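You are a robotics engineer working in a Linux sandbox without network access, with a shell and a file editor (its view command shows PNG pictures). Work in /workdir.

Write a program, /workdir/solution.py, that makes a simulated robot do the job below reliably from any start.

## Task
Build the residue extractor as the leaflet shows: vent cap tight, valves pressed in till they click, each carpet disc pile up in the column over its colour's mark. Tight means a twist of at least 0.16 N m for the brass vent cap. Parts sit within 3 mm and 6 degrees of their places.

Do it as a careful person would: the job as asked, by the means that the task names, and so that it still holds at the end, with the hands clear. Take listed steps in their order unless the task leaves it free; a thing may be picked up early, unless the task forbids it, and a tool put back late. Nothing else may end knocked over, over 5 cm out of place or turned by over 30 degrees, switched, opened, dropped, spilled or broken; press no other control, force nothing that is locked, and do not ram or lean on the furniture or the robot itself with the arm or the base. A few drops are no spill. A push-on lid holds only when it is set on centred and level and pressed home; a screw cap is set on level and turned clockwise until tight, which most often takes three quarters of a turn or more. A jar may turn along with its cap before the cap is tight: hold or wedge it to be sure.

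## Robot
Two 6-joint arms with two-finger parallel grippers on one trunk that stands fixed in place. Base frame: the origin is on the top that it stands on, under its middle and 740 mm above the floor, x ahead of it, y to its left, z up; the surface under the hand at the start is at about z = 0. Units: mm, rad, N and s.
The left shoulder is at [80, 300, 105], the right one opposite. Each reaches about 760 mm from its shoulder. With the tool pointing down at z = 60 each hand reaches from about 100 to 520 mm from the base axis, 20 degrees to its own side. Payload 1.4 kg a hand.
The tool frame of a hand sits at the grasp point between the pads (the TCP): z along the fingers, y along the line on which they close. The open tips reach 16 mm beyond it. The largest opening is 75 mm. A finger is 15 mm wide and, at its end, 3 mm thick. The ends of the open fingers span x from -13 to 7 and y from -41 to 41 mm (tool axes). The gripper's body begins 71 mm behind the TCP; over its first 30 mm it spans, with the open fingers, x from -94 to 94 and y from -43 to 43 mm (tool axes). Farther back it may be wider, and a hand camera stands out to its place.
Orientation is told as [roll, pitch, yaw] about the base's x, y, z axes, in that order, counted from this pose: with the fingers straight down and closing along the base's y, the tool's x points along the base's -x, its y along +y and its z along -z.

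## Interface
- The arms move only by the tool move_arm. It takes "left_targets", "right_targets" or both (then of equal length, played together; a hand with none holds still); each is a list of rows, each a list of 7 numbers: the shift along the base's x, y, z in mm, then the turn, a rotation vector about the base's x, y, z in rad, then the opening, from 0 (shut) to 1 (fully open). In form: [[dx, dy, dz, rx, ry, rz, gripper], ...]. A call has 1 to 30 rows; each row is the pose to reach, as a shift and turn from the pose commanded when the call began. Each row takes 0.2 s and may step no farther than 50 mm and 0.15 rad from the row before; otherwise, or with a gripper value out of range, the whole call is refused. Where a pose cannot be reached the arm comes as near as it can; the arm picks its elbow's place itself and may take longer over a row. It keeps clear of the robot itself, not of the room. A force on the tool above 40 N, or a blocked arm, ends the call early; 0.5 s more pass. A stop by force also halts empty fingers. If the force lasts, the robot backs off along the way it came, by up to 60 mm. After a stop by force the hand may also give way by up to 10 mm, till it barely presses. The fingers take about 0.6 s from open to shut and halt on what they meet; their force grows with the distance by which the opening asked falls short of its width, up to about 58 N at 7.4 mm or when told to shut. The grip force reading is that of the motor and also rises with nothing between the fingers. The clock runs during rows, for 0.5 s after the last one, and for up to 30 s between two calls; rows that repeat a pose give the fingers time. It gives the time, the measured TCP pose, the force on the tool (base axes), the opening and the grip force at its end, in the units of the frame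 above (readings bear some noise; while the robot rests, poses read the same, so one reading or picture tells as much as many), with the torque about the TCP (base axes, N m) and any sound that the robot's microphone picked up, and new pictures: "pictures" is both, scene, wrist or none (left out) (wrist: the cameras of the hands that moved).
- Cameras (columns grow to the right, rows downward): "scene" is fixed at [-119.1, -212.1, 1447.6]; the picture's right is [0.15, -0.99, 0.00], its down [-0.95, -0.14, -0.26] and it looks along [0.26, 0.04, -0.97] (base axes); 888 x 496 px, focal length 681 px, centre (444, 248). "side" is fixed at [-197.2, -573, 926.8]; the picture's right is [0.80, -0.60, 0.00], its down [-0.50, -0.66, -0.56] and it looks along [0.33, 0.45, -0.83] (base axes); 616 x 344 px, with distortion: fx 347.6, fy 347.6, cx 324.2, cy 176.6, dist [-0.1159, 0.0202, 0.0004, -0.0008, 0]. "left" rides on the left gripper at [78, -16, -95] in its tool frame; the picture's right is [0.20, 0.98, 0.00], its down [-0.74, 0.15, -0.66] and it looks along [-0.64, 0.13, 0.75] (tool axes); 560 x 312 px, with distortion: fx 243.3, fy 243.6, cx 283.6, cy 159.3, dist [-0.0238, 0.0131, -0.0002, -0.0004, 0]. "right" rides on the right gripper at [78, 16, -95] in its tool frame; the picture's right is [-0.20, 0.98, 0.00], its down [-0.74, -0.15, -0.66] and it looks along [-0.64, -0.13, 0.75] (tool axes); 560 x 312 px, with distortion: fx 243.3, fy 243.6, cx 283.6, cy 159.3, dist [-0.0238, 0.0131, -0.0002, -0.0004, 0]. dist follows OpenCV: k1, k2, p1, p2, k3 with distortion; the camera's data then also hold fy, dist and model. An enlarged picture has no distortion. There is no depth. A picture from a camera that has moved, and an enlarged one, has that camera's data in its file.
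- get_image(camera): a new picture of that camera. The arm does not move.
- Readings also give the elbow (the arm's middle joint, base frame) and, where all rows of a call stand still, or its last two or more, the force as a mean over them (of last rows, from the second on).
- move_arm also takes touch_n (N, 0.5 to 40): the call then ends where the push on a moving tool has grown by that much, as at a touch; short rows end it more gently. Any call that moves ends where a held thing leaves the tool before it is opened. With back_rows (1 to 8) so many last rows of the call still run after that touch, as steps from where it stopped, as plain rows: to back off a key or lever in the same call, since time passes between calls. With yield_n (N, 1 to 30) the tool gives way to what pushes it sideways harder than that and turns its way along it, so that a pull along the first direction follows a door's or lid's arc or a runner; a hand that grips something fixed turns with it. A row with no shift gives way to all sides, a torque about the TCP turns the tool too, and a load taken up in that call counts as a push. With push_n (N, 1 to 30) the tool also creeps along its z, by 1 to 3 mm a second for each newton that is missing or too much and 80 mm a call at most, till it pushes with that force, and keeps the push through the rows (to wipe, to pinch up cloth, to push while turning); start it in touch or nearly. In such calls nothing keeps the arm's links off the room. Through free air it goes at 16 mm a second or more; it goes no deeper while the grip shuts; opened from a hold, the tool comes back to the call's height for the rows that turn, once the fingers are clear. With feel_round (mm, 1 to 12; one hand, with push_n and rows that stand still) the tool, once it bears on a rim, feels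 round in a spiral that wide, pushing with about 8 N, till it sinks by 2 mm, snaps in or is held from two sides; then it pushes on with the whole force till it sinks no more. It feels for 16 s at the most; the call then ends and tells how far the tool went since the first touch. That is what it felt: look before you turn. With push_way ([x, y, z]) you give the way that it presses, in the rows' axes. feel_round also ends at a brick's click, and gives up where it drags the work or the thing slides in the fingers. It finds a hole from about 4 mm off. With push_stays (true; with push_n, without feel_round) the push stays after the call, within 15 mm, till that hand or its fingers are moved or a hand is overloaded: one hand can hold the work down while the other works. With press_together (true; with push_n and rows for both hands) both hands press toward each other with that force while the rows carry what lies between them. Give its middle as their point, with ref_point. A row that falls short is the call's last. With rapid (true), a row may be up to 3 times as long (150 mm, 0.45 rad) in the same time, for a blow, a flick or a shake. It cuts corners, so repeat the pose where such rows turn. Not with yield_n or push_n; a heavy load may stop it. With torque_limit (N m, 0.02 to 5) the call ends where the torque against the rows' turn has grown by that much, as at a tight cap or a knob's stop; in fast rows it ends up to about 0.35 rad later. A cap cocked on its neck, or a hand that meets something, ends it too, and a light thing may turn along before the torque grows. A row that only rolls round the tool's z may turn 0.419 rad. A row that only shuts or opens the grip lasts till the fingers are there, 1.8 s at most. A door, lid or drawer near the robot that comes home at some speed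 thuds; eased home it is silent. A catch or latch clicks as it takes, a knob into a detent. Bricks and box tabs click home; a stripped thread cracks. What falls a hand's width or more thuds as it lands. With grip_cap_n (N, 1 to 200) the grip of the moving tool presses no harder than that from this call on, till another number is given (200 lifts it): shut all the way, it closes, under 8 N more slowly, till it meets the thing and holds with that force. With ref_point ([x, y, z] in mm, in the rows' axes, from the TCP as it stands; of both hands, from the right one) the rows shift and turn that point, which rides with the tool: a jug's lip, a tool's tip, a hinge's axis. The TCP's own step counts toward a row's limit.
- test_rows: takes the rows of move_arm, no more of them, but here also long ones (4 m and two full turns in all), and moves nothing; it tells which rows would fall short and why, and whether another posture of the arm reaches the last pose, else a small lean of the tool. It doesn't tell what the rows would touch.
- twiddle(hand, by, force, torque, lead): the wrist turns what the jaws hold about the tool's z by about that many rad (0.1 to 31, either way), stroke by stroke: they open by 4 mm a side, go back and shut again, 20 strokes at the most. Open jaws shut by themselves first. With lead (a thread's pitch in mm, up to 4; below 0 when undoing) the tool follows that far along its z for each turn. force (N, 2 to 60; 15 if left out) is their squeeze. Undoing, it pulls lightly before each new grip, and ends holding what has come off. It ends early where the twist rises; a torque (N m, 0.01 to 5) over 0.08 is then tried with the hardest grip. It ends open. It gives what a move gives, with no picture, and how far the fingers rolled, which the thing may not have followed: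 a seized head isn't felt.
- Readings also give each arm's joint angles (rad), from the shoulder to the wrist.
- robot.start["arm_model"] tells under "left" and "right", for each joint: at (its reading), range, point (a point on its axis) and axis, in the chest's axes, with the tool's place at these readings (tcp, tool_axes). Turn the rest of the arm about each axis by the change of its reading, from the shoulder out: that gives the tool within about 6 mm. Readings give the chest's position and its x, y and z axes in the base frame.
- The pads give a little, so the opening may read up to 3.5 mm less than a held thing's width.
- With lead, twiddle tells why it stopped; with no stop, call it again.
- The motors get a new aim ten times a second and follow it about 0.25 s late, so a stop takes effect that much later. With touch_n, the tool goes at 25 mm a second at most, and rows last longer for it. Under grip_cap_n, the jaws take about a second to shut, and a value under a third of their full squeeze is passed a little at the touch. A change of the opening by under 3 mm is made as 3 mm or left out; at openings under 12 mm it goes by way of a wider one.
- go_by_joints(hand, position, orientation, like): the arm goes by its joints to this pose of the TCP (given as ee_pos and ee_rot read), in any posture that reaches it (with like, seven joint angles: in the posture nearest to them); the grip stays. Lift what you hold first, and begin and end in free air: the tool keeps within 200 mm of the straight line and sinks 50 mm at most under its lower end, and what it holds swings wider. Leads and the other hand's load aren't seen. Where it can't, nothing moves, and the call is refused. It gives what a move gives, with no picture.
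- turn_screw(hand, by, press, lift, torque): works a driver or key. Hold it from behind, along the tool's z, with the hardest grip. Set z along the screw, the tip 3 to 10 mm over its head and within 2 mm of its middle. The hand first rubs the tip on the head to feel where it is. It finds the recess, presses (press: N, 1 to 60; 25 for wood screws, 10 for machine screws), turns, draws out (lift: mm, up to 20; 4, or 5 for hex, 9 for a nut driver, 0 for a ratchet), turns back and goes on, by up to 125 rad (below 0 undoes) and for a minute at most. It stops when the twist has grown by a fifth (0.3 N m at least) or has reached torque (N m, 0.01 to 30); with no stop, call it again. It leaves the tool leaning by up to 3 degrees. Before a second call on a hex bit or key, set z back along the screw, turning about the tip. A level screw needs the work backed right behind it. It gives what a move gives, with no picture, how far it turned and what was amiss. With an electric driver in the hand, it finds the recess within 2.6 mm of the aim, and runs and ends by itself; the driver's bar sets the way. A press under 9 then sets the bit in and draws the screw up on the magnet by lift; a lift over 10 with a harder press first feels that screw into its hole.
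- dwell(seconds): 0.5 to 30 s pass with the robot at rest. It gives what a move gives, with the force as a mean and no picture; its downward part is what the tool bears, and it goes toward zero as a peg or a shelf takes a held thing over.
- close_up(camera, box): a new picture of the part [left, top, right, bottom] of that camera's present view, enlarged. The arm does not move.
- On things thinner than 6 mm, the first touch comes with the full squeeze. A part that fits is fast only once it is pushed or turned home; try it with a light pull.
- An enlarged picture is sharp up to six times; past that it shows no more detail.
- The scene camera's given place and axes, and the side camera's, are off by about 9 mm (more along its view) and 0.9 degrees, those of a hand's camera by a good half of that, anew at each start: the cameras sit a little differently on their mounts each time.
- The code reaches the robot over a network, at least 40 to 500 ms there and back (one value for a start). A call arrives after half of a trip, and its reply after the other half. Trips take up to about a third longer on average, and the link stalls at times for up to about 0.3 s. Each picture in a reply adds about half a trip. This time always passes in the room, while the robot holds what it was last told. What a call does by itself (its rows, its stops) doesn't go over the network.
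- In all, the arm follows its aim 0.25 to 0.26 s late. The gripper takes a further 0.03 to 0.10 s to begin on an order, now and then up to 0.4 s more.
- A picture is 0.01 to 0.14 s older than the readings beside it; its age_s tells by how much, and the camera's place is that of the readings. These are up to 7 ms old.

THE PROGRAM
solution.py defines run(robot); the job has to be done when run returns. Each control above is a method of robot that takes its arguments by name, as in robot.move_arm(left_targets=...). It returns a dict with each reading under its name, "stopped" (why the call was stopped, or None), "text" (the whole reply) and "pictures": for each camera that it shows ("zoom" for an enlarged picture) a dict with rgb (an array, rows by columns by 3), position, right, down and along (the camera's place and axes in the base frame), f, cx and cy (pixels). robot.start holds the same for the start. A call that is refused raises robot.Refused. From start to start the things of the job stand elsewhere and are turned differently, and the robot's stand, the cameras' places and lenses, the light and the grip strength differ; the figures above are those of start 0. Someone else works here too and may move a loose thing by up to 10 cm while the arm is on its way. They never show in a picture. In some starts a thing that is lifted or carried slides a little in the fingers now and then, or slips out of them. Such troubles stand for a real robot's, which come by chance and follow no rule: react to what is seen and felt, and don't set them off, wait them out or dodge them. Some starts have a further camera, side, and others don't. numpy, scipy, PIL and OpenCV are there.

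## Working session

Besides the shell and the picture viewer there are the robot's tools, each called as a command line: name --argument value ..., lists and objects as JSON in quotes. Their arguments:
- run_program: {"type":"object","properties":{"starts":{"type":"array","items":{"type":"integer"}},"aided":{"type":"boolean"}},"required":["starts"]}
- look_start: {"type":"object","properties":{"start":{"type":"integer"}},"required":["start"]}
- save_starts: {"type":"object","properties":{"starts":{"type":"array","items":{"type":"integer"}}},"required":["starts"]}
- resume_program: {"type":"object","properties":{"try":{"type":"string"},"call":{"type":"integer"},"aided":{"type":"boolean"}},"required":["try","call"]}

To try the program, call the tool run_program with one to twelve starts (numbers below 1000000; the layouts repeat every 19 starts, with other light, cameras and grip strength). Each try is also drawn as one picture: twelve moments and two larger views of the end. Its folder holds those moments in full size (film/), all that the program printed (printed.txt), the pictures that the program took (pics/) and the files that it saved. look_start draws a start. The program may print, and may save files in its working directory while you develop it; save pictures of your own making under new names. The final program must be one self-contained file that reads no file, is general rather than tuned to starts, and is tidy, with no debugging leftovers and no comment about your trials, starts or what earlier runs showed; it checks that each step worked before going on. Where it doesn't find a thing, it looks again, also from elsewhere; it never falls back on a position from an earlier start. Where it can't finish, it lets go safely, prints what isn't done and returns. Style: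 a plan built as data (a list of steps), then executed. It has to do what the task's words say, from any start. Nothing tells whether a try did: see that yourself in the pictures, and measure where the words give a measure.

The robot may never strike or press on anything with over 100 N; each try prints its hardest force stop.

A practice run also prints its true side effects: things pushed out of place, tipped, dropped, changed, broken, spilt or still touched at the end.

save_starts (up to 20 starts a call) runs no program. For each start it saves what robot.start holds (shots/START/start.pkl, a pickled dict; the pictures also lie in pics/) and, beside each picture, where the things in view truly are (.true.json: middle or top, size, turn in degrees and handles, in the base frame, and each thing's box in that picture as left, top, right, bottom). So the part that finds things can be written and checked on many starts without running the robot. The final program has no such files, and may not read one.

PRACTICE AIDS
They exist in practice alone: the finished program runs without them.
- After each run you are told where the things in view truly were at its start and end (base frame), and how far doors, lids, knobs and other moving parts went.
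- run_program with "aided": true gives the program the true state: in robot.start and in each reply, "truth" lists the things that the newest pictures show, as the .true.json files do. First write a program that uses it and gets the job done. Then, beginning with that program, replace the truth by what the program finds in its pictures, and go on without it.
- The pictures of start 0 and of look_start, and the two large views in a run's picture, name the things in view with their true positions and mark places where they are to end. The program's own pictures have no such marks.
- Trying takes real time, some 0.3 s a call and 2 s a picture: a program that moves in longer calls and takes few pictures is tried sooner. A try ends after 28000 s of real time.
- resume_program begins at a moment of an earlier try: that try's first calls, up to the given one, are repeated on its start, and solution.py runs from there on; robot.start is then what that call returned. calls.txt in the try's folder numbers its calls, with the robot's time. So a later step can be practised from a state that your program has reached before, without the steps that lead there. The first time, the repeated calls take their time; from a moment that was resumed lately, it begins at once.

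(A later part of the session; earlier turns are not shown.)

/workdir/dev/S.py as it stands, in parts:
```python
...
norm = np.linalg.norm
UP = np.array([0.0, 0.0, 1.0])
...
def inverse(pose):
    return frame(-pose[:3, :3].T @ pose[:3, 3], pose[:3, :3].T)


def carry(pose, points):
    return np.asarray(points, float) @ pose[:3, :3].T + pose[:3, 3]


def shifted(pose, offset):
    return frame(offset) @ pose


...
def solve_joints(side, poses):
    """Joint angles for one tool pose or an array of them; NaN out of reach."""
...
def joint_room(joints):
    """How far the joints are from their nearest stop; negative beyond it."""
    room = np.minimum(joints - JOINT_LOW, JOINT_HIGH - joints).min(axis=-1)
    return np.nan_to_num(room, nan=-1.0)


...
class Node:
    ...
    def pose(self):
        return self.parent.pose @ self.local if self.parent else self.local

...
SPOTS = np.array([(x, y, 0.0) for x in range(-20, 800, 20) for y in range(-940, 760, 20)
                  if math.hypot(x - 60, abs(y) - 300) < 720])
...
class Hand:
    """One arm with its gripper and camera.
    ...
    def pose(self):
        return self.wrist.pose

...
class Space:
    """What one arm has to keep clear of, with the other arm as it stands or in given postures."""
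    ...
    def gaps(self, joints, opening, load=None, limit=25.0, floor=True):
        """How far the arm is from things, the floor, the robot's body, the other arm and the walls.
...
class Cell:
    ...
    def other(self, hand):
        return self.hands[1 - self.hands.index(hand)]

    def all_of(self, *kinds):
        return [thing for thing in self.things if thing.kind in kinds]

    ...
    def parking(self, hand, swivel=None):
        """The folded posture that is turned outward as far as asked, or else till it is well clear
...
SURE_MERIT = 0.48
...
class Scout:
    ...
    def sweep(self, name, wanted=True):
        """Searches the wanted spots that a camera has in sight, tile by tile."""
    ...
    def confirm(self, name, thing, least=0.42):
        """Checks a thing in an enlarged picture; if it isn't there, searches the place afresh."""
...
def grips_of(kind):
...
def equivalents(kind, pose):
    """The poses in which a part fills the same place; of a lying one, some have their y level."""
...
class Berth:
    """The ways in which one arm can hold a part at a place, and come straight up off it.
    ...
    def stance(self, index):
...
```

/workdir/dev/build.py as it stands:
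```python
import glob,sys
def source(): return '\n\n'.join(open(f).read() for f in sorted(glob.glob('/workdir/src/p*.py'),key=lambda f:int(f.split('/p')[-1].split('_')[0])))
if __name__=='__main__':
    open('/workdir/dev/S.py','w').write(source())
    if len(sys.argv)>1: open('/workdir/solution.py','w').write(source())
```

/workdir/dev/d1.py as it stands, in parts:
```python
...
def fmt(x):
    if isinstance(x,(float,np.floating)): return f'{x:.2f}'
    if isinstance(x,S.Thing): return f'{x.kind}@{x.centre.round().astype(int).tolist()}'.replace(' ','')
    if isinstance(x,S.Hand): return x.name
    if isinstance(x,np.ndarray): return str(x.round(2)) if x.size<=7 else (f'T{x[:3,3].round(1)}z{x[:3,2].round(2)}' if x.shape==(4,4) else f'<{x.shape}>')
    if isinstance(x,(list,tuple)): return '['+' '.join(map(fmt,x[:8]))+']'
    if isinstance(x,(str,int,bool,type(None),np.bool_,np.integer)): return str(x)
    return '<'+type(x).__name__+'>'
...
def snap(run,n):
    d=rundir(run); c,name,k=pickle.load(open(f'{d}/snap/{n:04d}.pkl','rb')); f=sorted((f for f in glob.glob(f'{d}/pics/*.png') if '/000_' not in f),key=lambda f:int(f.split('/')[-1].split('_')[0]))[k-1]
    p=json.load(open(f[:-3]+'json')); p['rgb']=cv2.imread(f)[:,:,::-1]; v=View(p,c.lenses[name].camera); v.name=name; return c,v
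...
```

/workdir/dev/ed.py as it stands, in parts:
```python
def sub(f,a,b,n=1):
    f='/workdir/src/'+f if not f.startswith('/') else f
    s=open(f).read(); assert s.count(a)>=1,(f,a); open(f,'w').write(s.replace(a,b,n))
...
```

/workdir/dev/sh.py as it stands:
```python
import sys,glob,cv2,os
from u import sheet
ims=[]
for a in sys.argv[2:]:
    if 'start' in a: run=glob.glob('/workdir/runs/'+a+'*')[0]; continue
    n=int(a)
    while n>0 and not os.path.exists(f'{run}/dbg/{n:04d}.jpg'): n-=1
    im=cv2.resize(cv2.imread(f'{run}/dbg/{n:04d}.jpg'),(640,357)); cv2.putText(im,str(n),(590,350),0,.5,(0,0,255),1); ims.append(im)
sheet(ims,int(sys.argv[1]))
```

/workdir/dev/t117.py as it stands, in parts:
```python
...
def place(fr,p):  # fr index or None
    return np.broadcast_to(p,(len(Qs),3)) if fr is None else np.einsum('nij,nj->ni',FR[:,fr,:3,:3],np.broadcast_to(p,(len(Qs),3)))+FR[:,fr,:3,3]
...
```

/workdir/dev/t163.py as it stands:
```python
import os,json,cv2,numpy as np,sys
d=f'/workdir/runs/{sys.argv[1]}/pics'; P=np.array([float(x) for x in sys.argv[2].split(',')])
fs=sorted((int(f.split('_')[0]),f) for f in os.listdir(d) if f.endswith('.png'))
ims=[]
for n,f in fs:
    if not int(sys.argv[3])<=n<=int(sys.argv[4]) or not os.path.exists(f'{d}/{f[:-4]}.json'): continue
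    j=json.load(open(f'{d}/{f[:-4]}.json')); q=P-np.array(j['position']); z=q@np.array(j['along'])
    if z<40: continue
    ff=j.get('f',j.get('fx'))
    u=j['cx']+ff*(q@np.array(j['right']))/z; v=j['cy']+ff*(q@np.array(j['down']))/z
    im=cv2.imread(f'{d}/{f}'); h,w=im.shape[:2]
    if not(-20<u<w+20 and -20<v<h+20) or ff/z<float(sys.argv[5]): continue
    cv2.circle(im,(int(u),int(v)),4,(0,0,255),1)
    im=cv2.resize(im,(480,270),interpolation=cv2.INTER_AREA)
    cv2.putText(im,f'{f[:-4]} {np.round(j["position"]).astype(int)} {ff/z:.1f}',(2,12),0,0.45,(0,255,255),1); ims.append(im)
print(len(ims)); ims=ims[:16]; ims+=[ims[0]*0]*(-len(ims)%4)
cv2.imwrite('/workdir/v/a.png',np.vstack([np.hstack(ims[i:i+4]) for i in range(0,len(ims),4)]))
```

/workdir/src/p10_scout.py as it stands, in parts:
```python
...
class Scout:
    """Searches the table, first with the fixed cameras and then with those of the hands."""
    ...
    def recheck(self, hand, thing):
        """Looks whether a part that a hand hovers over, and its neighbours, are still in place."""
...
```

View /workdir/v/a.png

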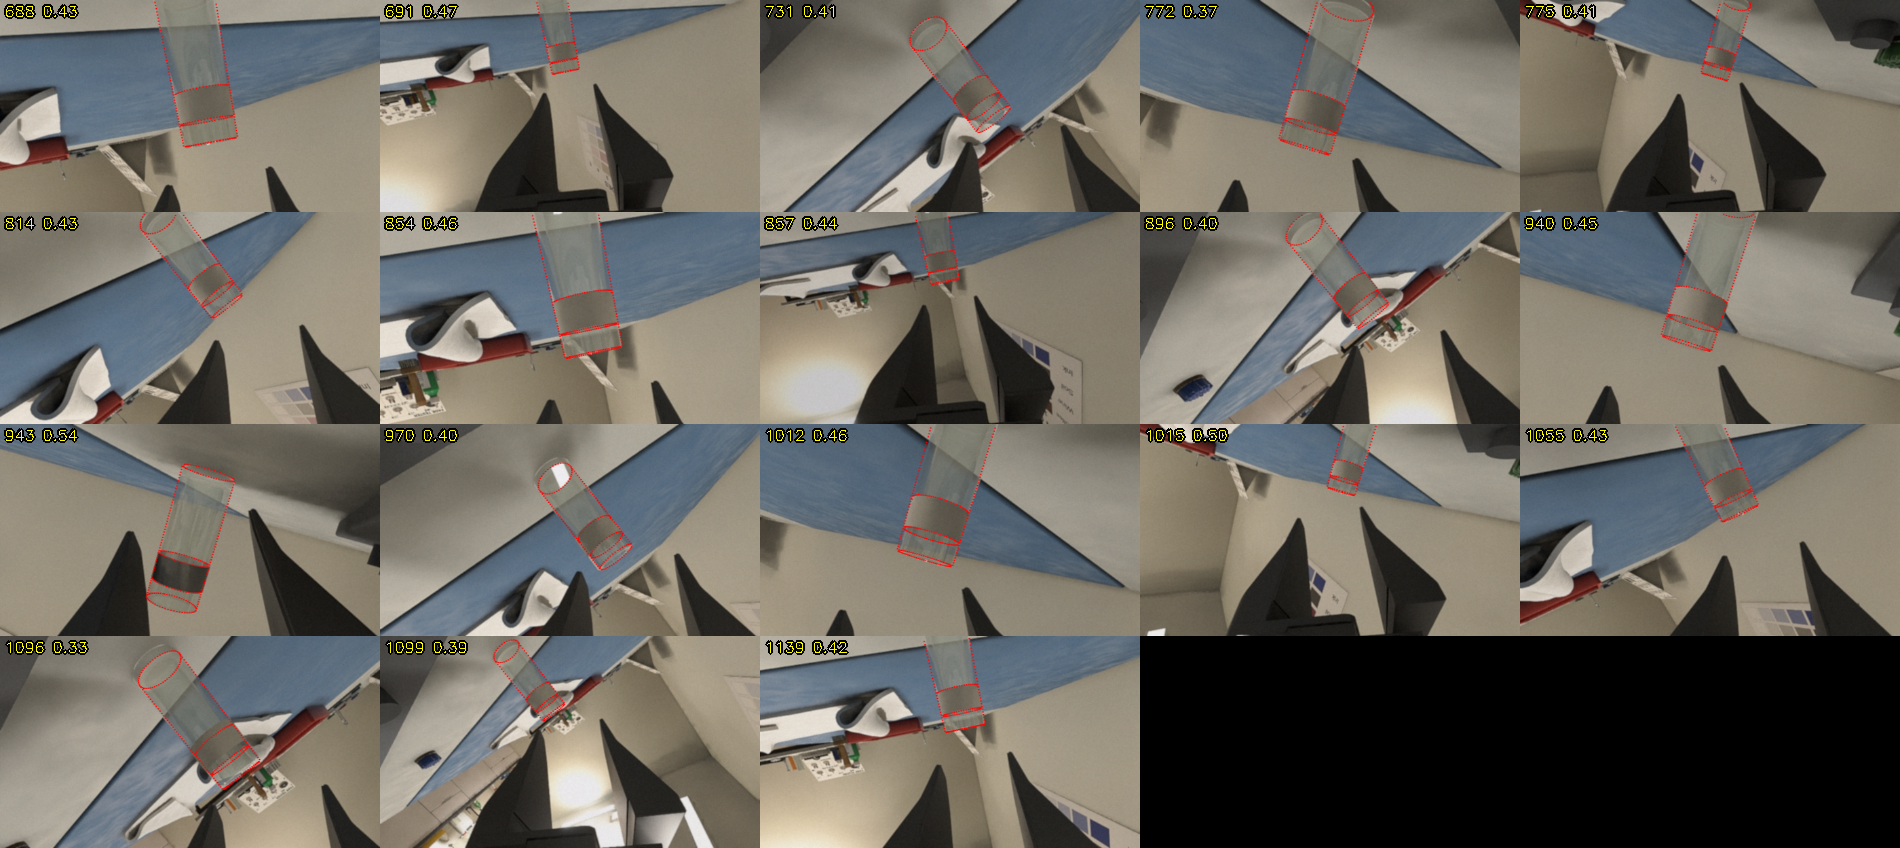

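```bash
cd /workdir/dev; for r in 030_start283 032_start302 033_start321; do echo "== $r"; n=$(grep -n "===== put the green" ../runs/$r/out.txt | head -1 | cut -d: -f1); sed -n "$n,$((n+42))p" ../runs/$r/out.txt | grep -v "fit .* \(strip\|base\|lid\|leaflet\|plate\|column\|valve\|foot\)" | cut -c1-170 | head -24; done; python sh.py 4 033_start321 1481 1483 1500 1506 >/dev/null; grep -n "def steer" -A40 ../src/p7_hand.py
```

```text
== 030_start283
== 032_start302
[1374 2128s] ===== put the green disc into its column cpu 256.07
[1398 2128s]   PICK right disc@[394,-752,7] to T[ 220.  -185.9   11.6]z[ 0.    0.98 -0.17] lean 136 h 2.50 cost 0.00 1.65
[1403 2162s]   recheck right disc@[394,-752,7]
[1404 2162s]   confirm right disc@[394,-752,7] 0.48
[1405 2162s]       NOFIT right disc m 0.17/0.21 n 329 sur 10 7.0px [ 4.8  2.5  2.9 -0.9 -0.3  0.3]
[1405 2162s]   forget disc@[394,-752,7]
[1405 2162s]   examine right [ 394.43 -751.54    7.  ]
[1406 2162s]   sweep right <(3156,)>
[1408 2162s]   TROUBLE the disc is no longer where it was
[1408 2162s] ===== put the green disc into its column cpu 267.11
[1408 2162s]   recover 0
[1409 2167s]   back_off left
[1410 2168s]   doubt [ 385.12 -742.9    48.08] 40
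[1410 2168s]   back_off right
[1412 2173s]   complete
[1412 2173s]   sweep scene
[1413 2173s]       NOFIT scene foot m 0.74/0.79 n 24 sur 1 0.4px [-0.6 -0.1  0.3 -0.   0.  -0. ]
[1413 2173s]       NOFIT scene foot m 0.52/0.66 n 23 sur 1 0.5px [-0.4 -0.2  0.4 -0.   0.  -0.1]
[1418 2173s]     sightings disc0.40@[699,-350]
[1423 2173s]     sightings disc0.49@[356,-712] disc0.41@[-24,-418] disc0.36@[-7,-440] disc0.36@[-12,-433] disc0.34@[12,-465] disc0.34@[344,-695]
[1424 2173s]     sightings disc0.51@[356,-712] disc0.50@[394,-752] disc0.33@[396,-753]
[1424 2173s]   visit [ 355.52 -712.44    7.  ] [[-186.81   33.31 1371.3 ]]
[1426 2188s]   face right <(5, 3)> <function> -> True
[1426 2188s]   inspect right
== 033_start321
[1461 1812s] ===== put the green disc into its column cpu 190.89
[1461 1812s]   PICK right disc@[725,-336,14] final lean 52 h 11.50 cost 1.95 0.34
[1469 1836s]   TROUBLE the right arm did not get where it was sent
[1469 1836s] ===== put the green disc into its column cpu 195.18
[1469 1836s]   recover 0
[1470 1837s]   back_off left
[1471 1838s]   doubt [ 726.33 -340.14   66.22] 40
[1471 1838s]   back_off right
[1473 1844s]   complete
[1473 1844s]   visit [ 725.01 -336.08   13.85] [[-202.98  138.02   81.77]]
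[1475 1850s]   face right <(5, 3)> <function> -> True
[1475 1850s]   inspect right
[1476 1850s]   confirm right disc@[725,-336,14]
[1477 1850s]       fit right disc m 0.62/0.64 n 142 sur 1 5.3px [ 0.4 -0.1 -0.4  0.3 -0.8 -0.1]
[1477 1850s]   PICK right disc@[725,-336,14] final lean 52 h 11.50 cost 3.52 0.34
[1479 1859s]   recheck right disc@[725,-336,14]
[1480 1859s]   confirm right disc@[725,-336,14] 0.48
[1481 1859s]       fit right disc m 0.62/0.63 n 252 sur 2 6.7px [-0.3 -0.2 -0.3 -0.4  1.3  0.4]
[1483 1862s]       fit right disc m 0.72/0.74 n 251 sur 3 8.2px [-0.5  1.2  0.4 -1.  -0.7 -0. ]
[1490 1870s]     steer [-3.5  1.4  0.7] [-0.2  0.3 -0.3] -> [2.  1.1 1.1] in 7
[1491 1873s]     pinch 0.00 of 19.50 F 38.60
[1491 1873s]   TROUBLE the fingers did not close on the disc as they should
[1491 1873s] ===== put the green disc into its column cpu 199.10
[1491 1873s]   recover 0
221:    def steer(self, miss, scales, tries=7):
222-        """Nudges the arm till the scaled twist that miss() gives is within one, and tells whether it
223-        came near that. If not, it may have met something, and what it felt is not learnt."""
224-        leads = self.leads.copy()
225-        for attempt in range(tries):
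226-            point, twist = miss()
227-            if np.abs(scales @ twist).max() < 1:
228-                return True
229-            if attempt == 4 and np.abs(scales @ twist).max() > 4:
230-                self.leads = leads.copy()
231-                self.take_aim()
232-            change = self.small_step(point, twist, scales)
233-            if np.abs(change).max() > 0.016:
234-                self.glide([self.joints + change])
235-            elif change.any():
236-                self.pulse(change)
237-        near = np.abs(scales @ miss()[1]).max() < 3
238-        self.leads = self.leads if near else leads
239-        return near
240-
241-    @contextmanager
242-    def trying(self, tool):
243-        """Remembers the tool pose if there is trouble at it."""
244-        try:
245-            yield
246-        except Trouble:
247-            self.mishaps.append(tool)
248-            raise
249-
250-    def wariness(self, tools, reach=25.0):
251-        """What tool poses cost for being like those at which there was trouble."""
252-        cost = np.zeros(tools.shape[:-2])
253-        for mishap in self.mishaps:
254-            near = norm(tools[..., :3, 3] - mishap[:3, 3], axis=-1) < reach
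255-            cost += near * (0.7 + 2 * np.exp(-(norm(tools[..., :3, :3] - mishap[:3, :3], axis=(-2, -1)) / 0.6) ** 2))
256-        return cost
257-
258-    def set_fingers(self, opening, squeeze=None):
259-        self.grip, self.squeeze = opening, squeeze or self.squeeze
260-        self.send([self.aim] * 2)sed: -e expression #1, char 1: unknown command: ','
```

View /workdir/v/a.png

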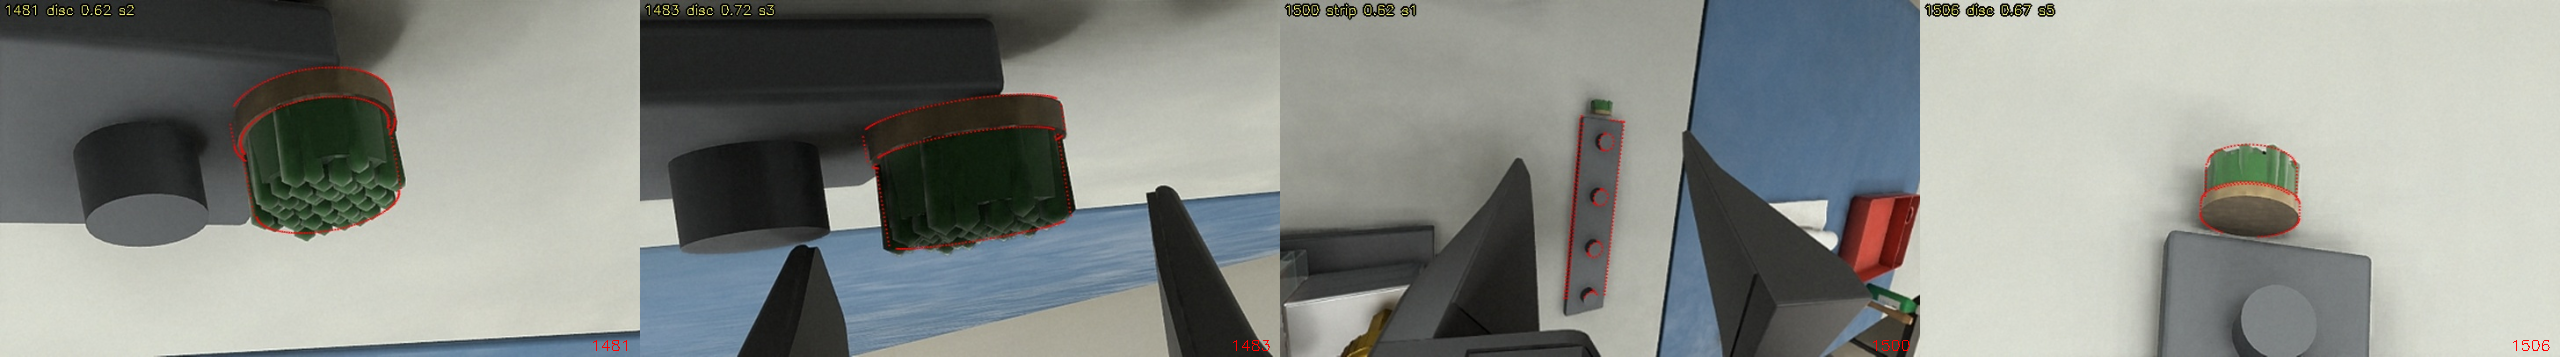

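```bash
cd /workdir/dev; cat > t165.py <<'E'
from d1 import *
S.Hand.objection=lambda h,p,o:0
c,v=snap('033_start321',1477)
h=c.hands[1] if c.hands[1].name=='right' else c.hands[0]
h.mishaps=[]
t=[t for t in c.all_of('disc') if not t.parent][0]; print(fmt(t),t.pose[:3,2],t.pose[:3,3])
sp=Space(c,h,[t],postures=[c.parking(c.other(h))]); G=grips_of('disc'); P=equivalents('disc',t.pose)
B=Berth(sp,G,P)
for i,g in enumerate(G):
    J=solve_joints(h.side,B.tools[i]); A=solve_joints(h.side,shifted(B.tools[i],UP*30))
    ok=np.isfinite(J).all(1)
    if not ok.any(): continue
    rj=np.where(ok,joint_room(J),-9); ra=np.where(np.isfinite(A).all(1),joint_room(A),-9)
    k=np.argmax(np.minimum(rj,ra))
    side='cam-under' if carry(g.pose,[78,0,-95])[2]<carry(g.pose,[0,0,-95])[2] else 'cam-over'
    st=B.stance(i)
    print(f'lean {math.degrees(g.lean):4.0f} {side:9} h {g.point[2]:4.1f} d {carry(inverse(g.pose),g.point).round(1)} gc {g.cost:.2f} room {rj[k]:.2f}/{ra[k]:.2f} elbow {J[k][2]:.2f} rough {B.rough[i].min():.2f} st {st.cost:.2f} gaps',np.round(sp.gaps(J[k],g.width+8,limit=16.0,floor=False),1)) if math.degrees(g.lean)<75 else 0
E
python t165.py; sed -n 1,75p ../src/p5_body.py
```

```text
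disc@[725,-336,14] [ 0.04 -0.01  1.  ] [ 724.78 -336.01    7.86]
lean   72 cam-over  h 10.0 d [-0.4  0.  13.5] gc 0.52 room -0.33/-0.33 elbow 0.43 rough inf st inf gaps [-32.7 -49.4  16.   16.   11.6]
lean   72 cam-over  h 10.0 d [-1.3  0.  11.5] gc 0.28 room -0.33/-0.33 elbow 0.41 rough inf st inf gaps [-33.3 -49.2  16.   16.   11.5]
lean   64 cam-over  h 10.0 d [-0.4  0.  13.5] gc 0.60 room -0.36/-0.36 elbow 0.75 rough inf st inf gaps [-17.2 -35.1  16.   16.   16. ]
lean   64 cam-over  h 10.0 d [-1.3  0.  11.5] gc 0.32 room -0.37/-0.37 elbow 0.74 rough inf st inf gaps [-17.1 -35.2  16.   16.   16. ]
lean   56 cam-over  h 10.0 d [-0.4  0.  13.5] gc 0.64 room -0.44/-0.44 elbow 0.95 rough inf st inf gaps [-27.7 -16.1  16.   16.   16. ]
lean   56 cam-over  h 10.0 d [-1.3  0.  11.5] gc 0.32 room -0.44/-0.44 elbow 0.94 rough inf st inf gaps [-28.9 -16.5  16.   16.   16. ]
lean   48 cam-over  h 10.0 d [-0.4  0.  13.5] gc 0.64 room -0.37/-0.37 elbow 0.71 rough inf st inf gaps [-19.4   0.8  16.   16.   16. ]
lean   48 cam-over  h 10.0 d [-1.3  0.  11.5] gc 0.40 room -0.37/-0.37 elbow 0.69 rough inf st inf gaps [-20.8   0.   16.   16.   16. ]
lean   40 cam-over  h 10.0 d [-0.4  0.  13.5] gc 0.64 room -0.46/-0.46 elbow 0.63 rough inf st inf gaps [-3. 16. 16. 16. 16.]
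lean   40 cam-over  h 10.0 d [-1.3  0.  11.5] gc 0.44 room -0.46/-0.46 elbow 0.60 rough inf st inf gaps [-3.2 15.2 16.  16.  16. ]
lean   32 cam-over  h 10.0 d [-0.4  0.  13.5] gc 0.68 room -0.72/-0.72 elbow 0.61 rough inf st inf gaps [-2.3 16.  16.  16.  16. ]
lean   32 cam-over  h 10.0 d [-1.3  0.  11.5] gc 0.48 room -0.72/-0.72 elbow 0.59 rough inf st inf gaps [-2.3 16.  16.  16.  16. ]
lean   48 cam-under h 10.0 d [-0.4  0.  13.5] gc 0.64 room 0.51/-9.00 elbow 0.54 rough inf st inf gaps [-2.4 16.  16.  16.  16. ]
lean   48 cam-under h 10.0 d [-1.3  0.  11.5] gc 0.40 room 0.50/-9.00 elbow 0.54 rough inf st inf gaps [-2.4 16.  16.  16.  16. ]
lean   56 cam-under h 10.0 d [-0.4  0.  13.5] gc 0.64 room 0.98/0.90 elbow 1.01 rough inf st inf gaps [-6.7 -0.  16.  16.  16. ]
lean   56 cam-under h 10.0 d [-1.3  0.  11.5] gc 0.32 room 0.97/0.89 elbow 1.00 rough inf st inf gaps [-6.4 -1.9 16.  16.  16. ]
lean   64 cam-under h 10.0 d [-0.4  0.  13.5] gc 0.60 room 1.15/1.18 elbow 1.27 rough inf st inf gaps [ -6.7 -20.6  16.   16.   16. ]
lean   64 cam-under h 10.0 d [-1.3  0.  11.5] gc 0.24 room 1.14/1.18 elbow 1.26 rough inf st inf gaps [ -5.8 -22.4  16.   16.   16. ]
lean   72 cam-under h 10.0 d [-0.4  0.  13.5] gc 0.52 room 1.16/1.22 elbow 1.42 rough inf st inf gaps [-20.5 -40.8  16.   16.   16. ]
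lean   72 cam-under h 10.0 d [-1.3  0.  11.5] gc 0.16 room 1.15/1.21 elbow 1.41 rough inf st inf gaps [-19.4 -42.4  16.   16.   16. ]
lean   72 cam-over  h  7.0 d [-0.4  0.  13.5] gc 0.28 room -0.33/-0.33 elbow 0.43 rough inf st inf gaps [-32.4 -52.4  16.   16.   11.7]
lean   72 cam-over  h  7.0 d [-1.3  0.  11.5] gc 0.04 room -0.33/-0.33 elbow 0.41 rough inf st inf gaps [-32.  -52.2  16.   16.   11.6]
lean   64 cam-over  h  7.0 d [-0.4  0.  13.5] gc 0.36 room -0.36/-0.36 elbow 0.75 rough inf st inf gaps [-14.2 -38.1  16.   16.   16. ]
lean   64 cam-over  h  7.0 d [-1.3  0.  11.5] gc 0.08 room -0.37/-0.37 elbow 0.74 rough inf st inf gaps [-14.1 -38.2  16.   16.   16. ]
lean   56 cam-over  h  7.0 d [-0.4  0.  13.5] gc 0.40 room -0.44/-0.44 elbow 0.96 rough inf st inf gaps [-29.8 -19.1  16.   16.   16. ]
lean   56 cam-over  h  7.0 d [-1.3  0.  11.5] gc 0.08 room -0.44/-0.44 elbow 0.94 rough inf st inf gaps [-30.4 -19.5  16.   16.   16. ]
lean   48 cam-over  h  7.0 d [-0.4  0.  13.5] gc 0.40 room -0.37/-0.37 elbow 0.72 rough inf st inf gaps [-21.6  -2.2  16.   16.   16. ]
lean   48 cam-over  h  7.0 d [-1.3  0.  11.5] gc 0.16 room -0.37/-0.37 elbow 0.70 rough inf st inf gaps [-22.8  -3.   16.   16.   16. ]
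lean   40 cam-over  h  7.0 d [-0.4  0.  13.5] gc 0.40 room -0.46/-0.46 elbow 0.64 rough inf st inf gaps [-5.2 13.2 16.  16.  16. ]
lean   40 cam-over  h  7.0 d [-1.3  0.  11.5] gc 0.20 room -0.46/-0.46 elbow 0.62 rough inf st inf gaps [-6.2 12.2 16.  16.  16. ]
lean   32 cam-over  h  7.0 d [-0.4  0.  13.5] gc 0.44 room -0.72/-0.72 elbow 0.63 rough inf st inf gaps [-4. 16. 16. 16. 16.]
lean   32 cam-over  h  7.0 d [-1.3  0.  11.5] gc 0.24 room -0.72/-0.72 elbow 0.60 rough inf st inf gaps [-5.2 16.  16.  16.  16. ]
lean   48 cam-under h  7.0 d [-0.4  0.  13.5] gc 0.40 room 0.53/-9.00 elbow 0.56 rough inf st inf gaps [-3.2 16.  16.  16.  16. ]
lean   48 cam-under h  7.0 d [-1.3  0.  11.5] gc 0.16 room 0.52/-9.00 elbow 0.56 rough inf st inf gaps [-3.3 15.5 16.  16.  16. ]
lean   56 cam-under h  7.0 d [-0.4  0.  13.5] gc 0.40 room 0.98/0.91 elbow 1.02 rough inf st inf gaps [-7.2 -3.  16.  16.  16. ]
lean   56 cam-under h  7.0 d [-1.3  0.  11.5] gc 0.08 room 0.98/0.90 elbow 1.01 rough inf st inf gaps [-6.5 -4.9 16.  16.  16. ]
lean   64 cam-under h  7.0 d [-0.4  0.  13.5] gc 0.36 room 1.14/1.19 elbow 1.27 rough inf st inf gaps [ -6.8 -23.6  16.   16.   16. ]
lean   64 cam-under h  7.0 d [-1.3  0.  11.5] gc 0.00 room 1.14/1.18 elbow 1.26 rough inf st inf gaps [ -5.9 -25.4  16.   16.   16. ]
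lean   72 cam-under h  7.0 d [-0.4  0.  13.5] gc 0.28 room 1.15/1.21 elbow 1.42 rough inf st inf gaps [-20.5 -43.8  16.   16.   16. ]
lean   72 cam-under h  7.0 d [-1.3  0.  11.5] gc 0.00 room 1.15/1.20 elbow 1.41 rough inf st inf gaps [-19.9 -45.4  16.   16.   16. ]
lean   52 cam-over  h 10.0 d [-0.4  0.  13.5] gc 0.94 room -0.40/-0.40 elbow 0.85 rough inf st inf gaps [-22.4  -7.7  16.   16.   16. ]
lean   44 cam-over  h 10.0 d [-0.4  0.  13.5] gc 0.94 room -0.48/-0.48 elbow 0.81 rough inf st inf gaps [-8.6  7.8 16.  16.  16. ]
lean   52 cam-under h 10.0 d [-0.4  0.  13.5] gc 0.94 room 0.79/0.68 elbow 0.83 rough 0.07 st inf gaps [-2.4 10.3 16.  16.  16. ]
lean   52 cam-over  h 11.5 d [-5.   0.  14.5] gc 3.88 room -0.40/-0.40 elbow 0.82 rough inf st inf gaps [-22.   -2.1  16.   16.   16. ]
lean   44 cam-over  h 11.5 d [-5.   0.  14.5] gc 3.88 room -0.49/-0.49 elbow 0.77 rough inf st inf gaps [-3.3 13.1 16.  16.  16. ]
lean   36 cam-over  h 11.5 d [-5.   0.  14.5] gc 3.88 room -0.61/-0.61 elbow 0.65 rough inf st inf gaps [-2.3 16.  16.  16.  16. ]
lean   52 cam-under h 11.5 d [ 5.   0.  14.5] gc 3.88 room 0.74/0.60 elbow 0.77 rough 0.14 st 2.29 gaps [ 1.4 16.  16.  16.  16. ]
# ------------------------------------------------------- the robot's own body

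FULL_OPENING = 75.0
FINGER_TIP, FINGER_FRONT = 15.5, 7.0


def finger_back(z):
    return np.interp(z, (-60, -50, -40, -20, 0, FINGER_TIP), (-96, -90, -66, -42, -20, -6))


def finger_thickness(z):
    return np.interp(z, (-60, -42, -12, FINGER_TIP), (27, 20, 7.7, 2.8))


@lru_cache(maxsize=64)
def finger_shape(opening):
    """The fingers as the hand's own camera sees them, in the tool frame."""
    tip, outer, knee = (5.8, 0.1, 14.3), (6.5, 2.8, 14.9), (6.6, 7.7, -13.4)
    heel, waist = (-6.4, 0.1, 14), [(6.6, 1.4, -13.4), (-29.2, 0.7, -13.4), (-29.2, 5, -13.4)]
    root = list(itertools.product((7, -70), (3, 28), (-62,)))
    shape = Shape().box((-98, 12), (-43, 43), (-86, -61))
    for sign in (-1, 1):
        def placed(*corners):
            return (np.array(corners) + [0, opening / 2, 0]) * [1, sign, 1]
        shape.line(*placed((6.9, 19.7, -43), knee, outer, tip, heel, (-36.3, 0.8, -22)))
        shape.bulk(placed(tip, outer, knee, heel, (-6.4, 2.8, 14), *waist))
        shape.bulk(placed(knee, *waist, *root))
    return shape


@lru_cache(maxsize=64)
def finger_balls(opening):
    balls = []
    for z in (14, 11, 7.5, 3.5, -1, -6, -12, -19, -28, -38, -50):
        radius = finger_thickness(z) / 2
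        back, front = finger_back(z) + radius, FINGER_FRONT - radius
        for x in (back, *spaced([back], [front], 2 * radius + 1)[:, 0]):
            balls += [(x, sign * (opening / 2 + radius), z, radius) for sign in (-1, 1)]
    return np.array(balls)


@lru_cache(maxsize=2)
def palm_balls(side):
    rail = [(x, y, -73, 16) for x in (-85, -64, -43, -22, -1) for y in (-31, -10, 10, 31)]
    motor = [(-44, 0, -105, 34), (-44, 0, -135, 34), (-86, 0, -103, 20), (-44, 0, -166, 40)]
    stalk = [(x, -side * x / 5, -121, 14) for x in (-5, 15, 35, 55)]
    return np.array(rail + motor + stalk + [(84, -17 * side, -108, 22)], float)


UPPER_ARM = np.array([(0, 0, 0, 48), (-4, 0, 50, 46)] + [(-4, 0, z, 38) for z in np.linspace(100, 264, 4)])
FOREARM = np.array([(-60, 0, z, 38) for z in np.linspace(30, 245, 6)])
WRIST_MOTOR = np.array([(x, y, z, 19.0) for x in (-54, -77)
                        for y, z in ((0, 87), (15, 77), (-15, 77), (12, 58), (-12, 58), (0, 44))])


def link_balls(frames):
    """Balls along the upper arm (first six), the forearm and the motor beside the wrist."""
    return np.vstack([carry_balls(pose, balls) for pose, balls in zip(frames[1:], (UPPER_ARM, FOREARM, WRIST_MOTOR))])


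def arm_balls(side, joints, opening):
    frames = joint_frames(side, joints)
    hand = np.vstack([palm_balls(side), finger_balls(round(opening))[::3] + [0, 0, 0, 4]])
    return np.vstack([link_balls(frames), carry_balls(frames[-1], hand)])


def lowest_point(balls):
    return float((balls[:, 2] - balls[:, 3]).min())


def ball_gap(one, other):
    apart = norm(one[:, None, :3] - other[:, :3], axis=2)
    return float((apart - one[:, 3:] - other[:, 3]).min())
```

```bash
cd /workdir/dev; cat ed.py | head -20; cat > e6.py <<'E'
from ed import sub
sub('p10_scout','''        self.unsettled = True

    def missing(''','''        self.unsettled, self.overlooked = True, []

    def missing(''')
sub('p10_scout','''        """Looks whether a part that a hand hovers over, and its neighbours, are still in place."""
''','''        """Looks whether a part that a hand hovers over, and its neighbours, are still in place.
        Where a part was missed before and then found again, a fainter sight of it will do."""
''')
sub('p10_scout','''        self.confirm(hand.name, thing, SURE_MERIT)
        for other in''','''        misses = sum(norm(place - spot) < 8 for spot in self.overlooked)
        self.confirm(hand.name, thing, SURE_MERIT - 0.08 * misses)
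        for other in''')
sub('p10_scout','''        if thing not in cell.things:
            self.sweep(hand.name, norm(SPOTS - place''','''        if thing not in cell.things:
            self.overlooked.append(place)
            self.sweep(hand.name, norm(SPOTS - place''')
E
python t163.py 035_start335 291,-120,197 1690 2110 2.2
```

```text
def sub(f,a,b,n=1):
    f='/workdir/src/'+f if not f.startswith('/') else f
    s=open(f).read(); assert s.count(a)>=1,(f,a); open(f,'w').write(s.replace(a,b,n))
def cut(f,a,b,new):
    f='/workdir/src/'+f; s=open(f).read(); i=s.index(a); j=s.index(b,i) if b else len(s); open(f,'w').write(s[:i]+new+s[j:])
55
```

View /workdir/v/a.png

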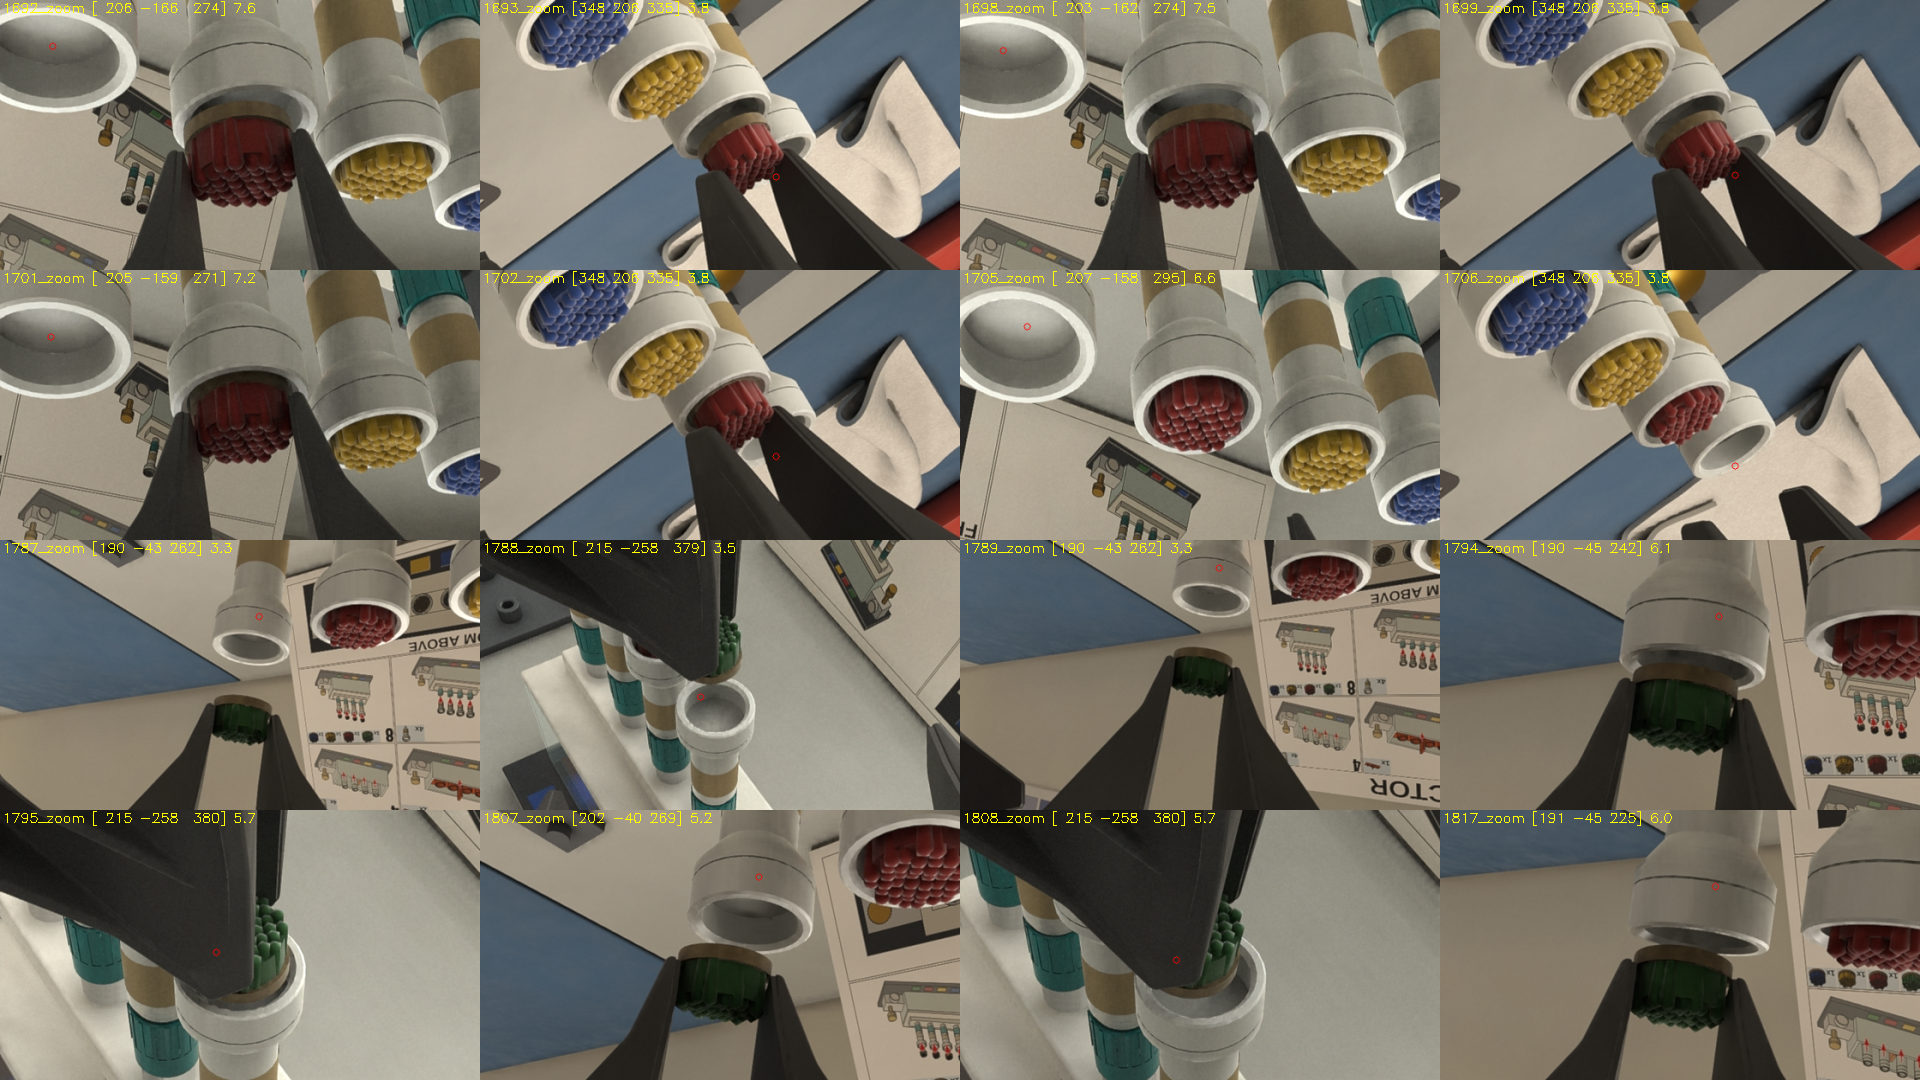

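```bash
cd /workdir/dev; sed -i 's/ims=ims\[:16\]/ims=ims[::int(os.environ.get("STEP",1))][:16]/' t163.py; STEP=1 python t163.py 035_start335 291,-120,197 1870 2110 2.2
```

```text
24
```

View /workdir/v/a.png

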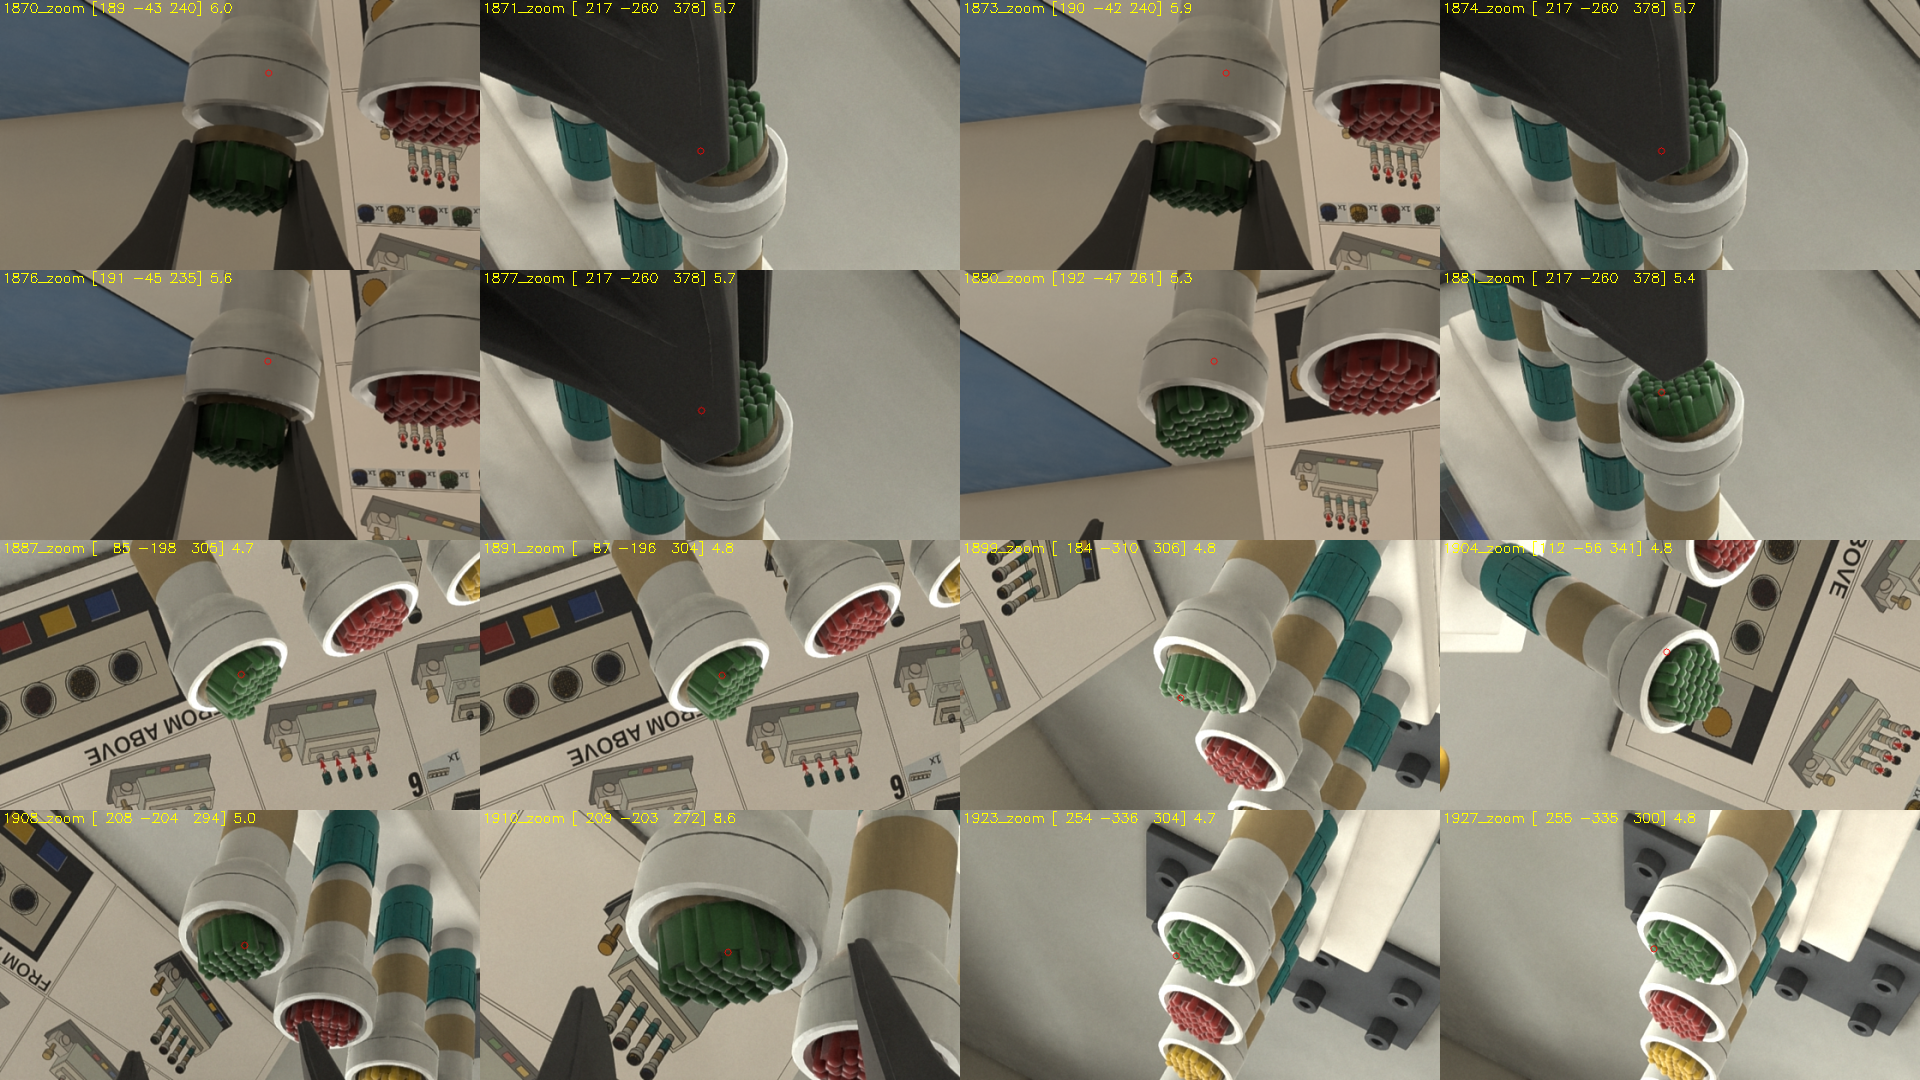

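```bash
cd /workdir/dev; sed -i "s/'p10_scout'/'p10_scout.py'/" e6.py; python e6.py && python build.py x; cd ..; diff solution.py dev/solution_035.py; cd dev; cat > t166.py <<'E'
from d1 import *
import io,contextlib
for misses in (0,1,2):
    c,v=snap('033_start321',556); s=Scout(c); t=[t for t in c.all_of('vial') if not t.parent][0]
    s.overlooked=[t.centre+2]*misses; c.picture=lambda *a,**k:v; c.zoom=lambda *a,**k:v; s.sweep=lambda *a:None; s.examine=lambda *a:None
    with contextlib.redirect_stdout(io.StringIO()): s.recheck([h for h in c.hands if h.name=='right'][0],t)
    print(misses,t in c.things,fmt(t),len(s.overlooked))
E
python t166.py; cd ..; python -c "import solution"; awk 'length>120' solution.py | wc -l; du -sh runs | cut -f1; df -h /workdir | tail -1
```

```text
1950c1950
<         self.unsettled, self.overlooked = True, []
---
>         self.unsettled = True
2126,2127c2126
<         """Looks whether a part that a hand hovers over, and its neighbours, are still in place.
<         Where a part was missed before and then found again, a fainter sight of it will do."""
---
>         """Looks whether a part that a hand hovers over, and its neighbours, are still in place."""
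2130,2131c2129
<         misses = sum(norm(place - spot) < 8 for spot in self.overlooked)
<         self.confirm(hand.name, thing, SURE_MERIT - 0.08 * misses)
---
>         self.confirm(hand.name, thing, SURE_MERIT)
2137d2134
<             self.overlooked.append(place)
0 False vial@[755,-435,28] 1
1 True vial@[755,-435,28] 1
2 True vial@[755,-435,28] 2
0
35G
/dev/vda        252G   37G   45G  46% /
```

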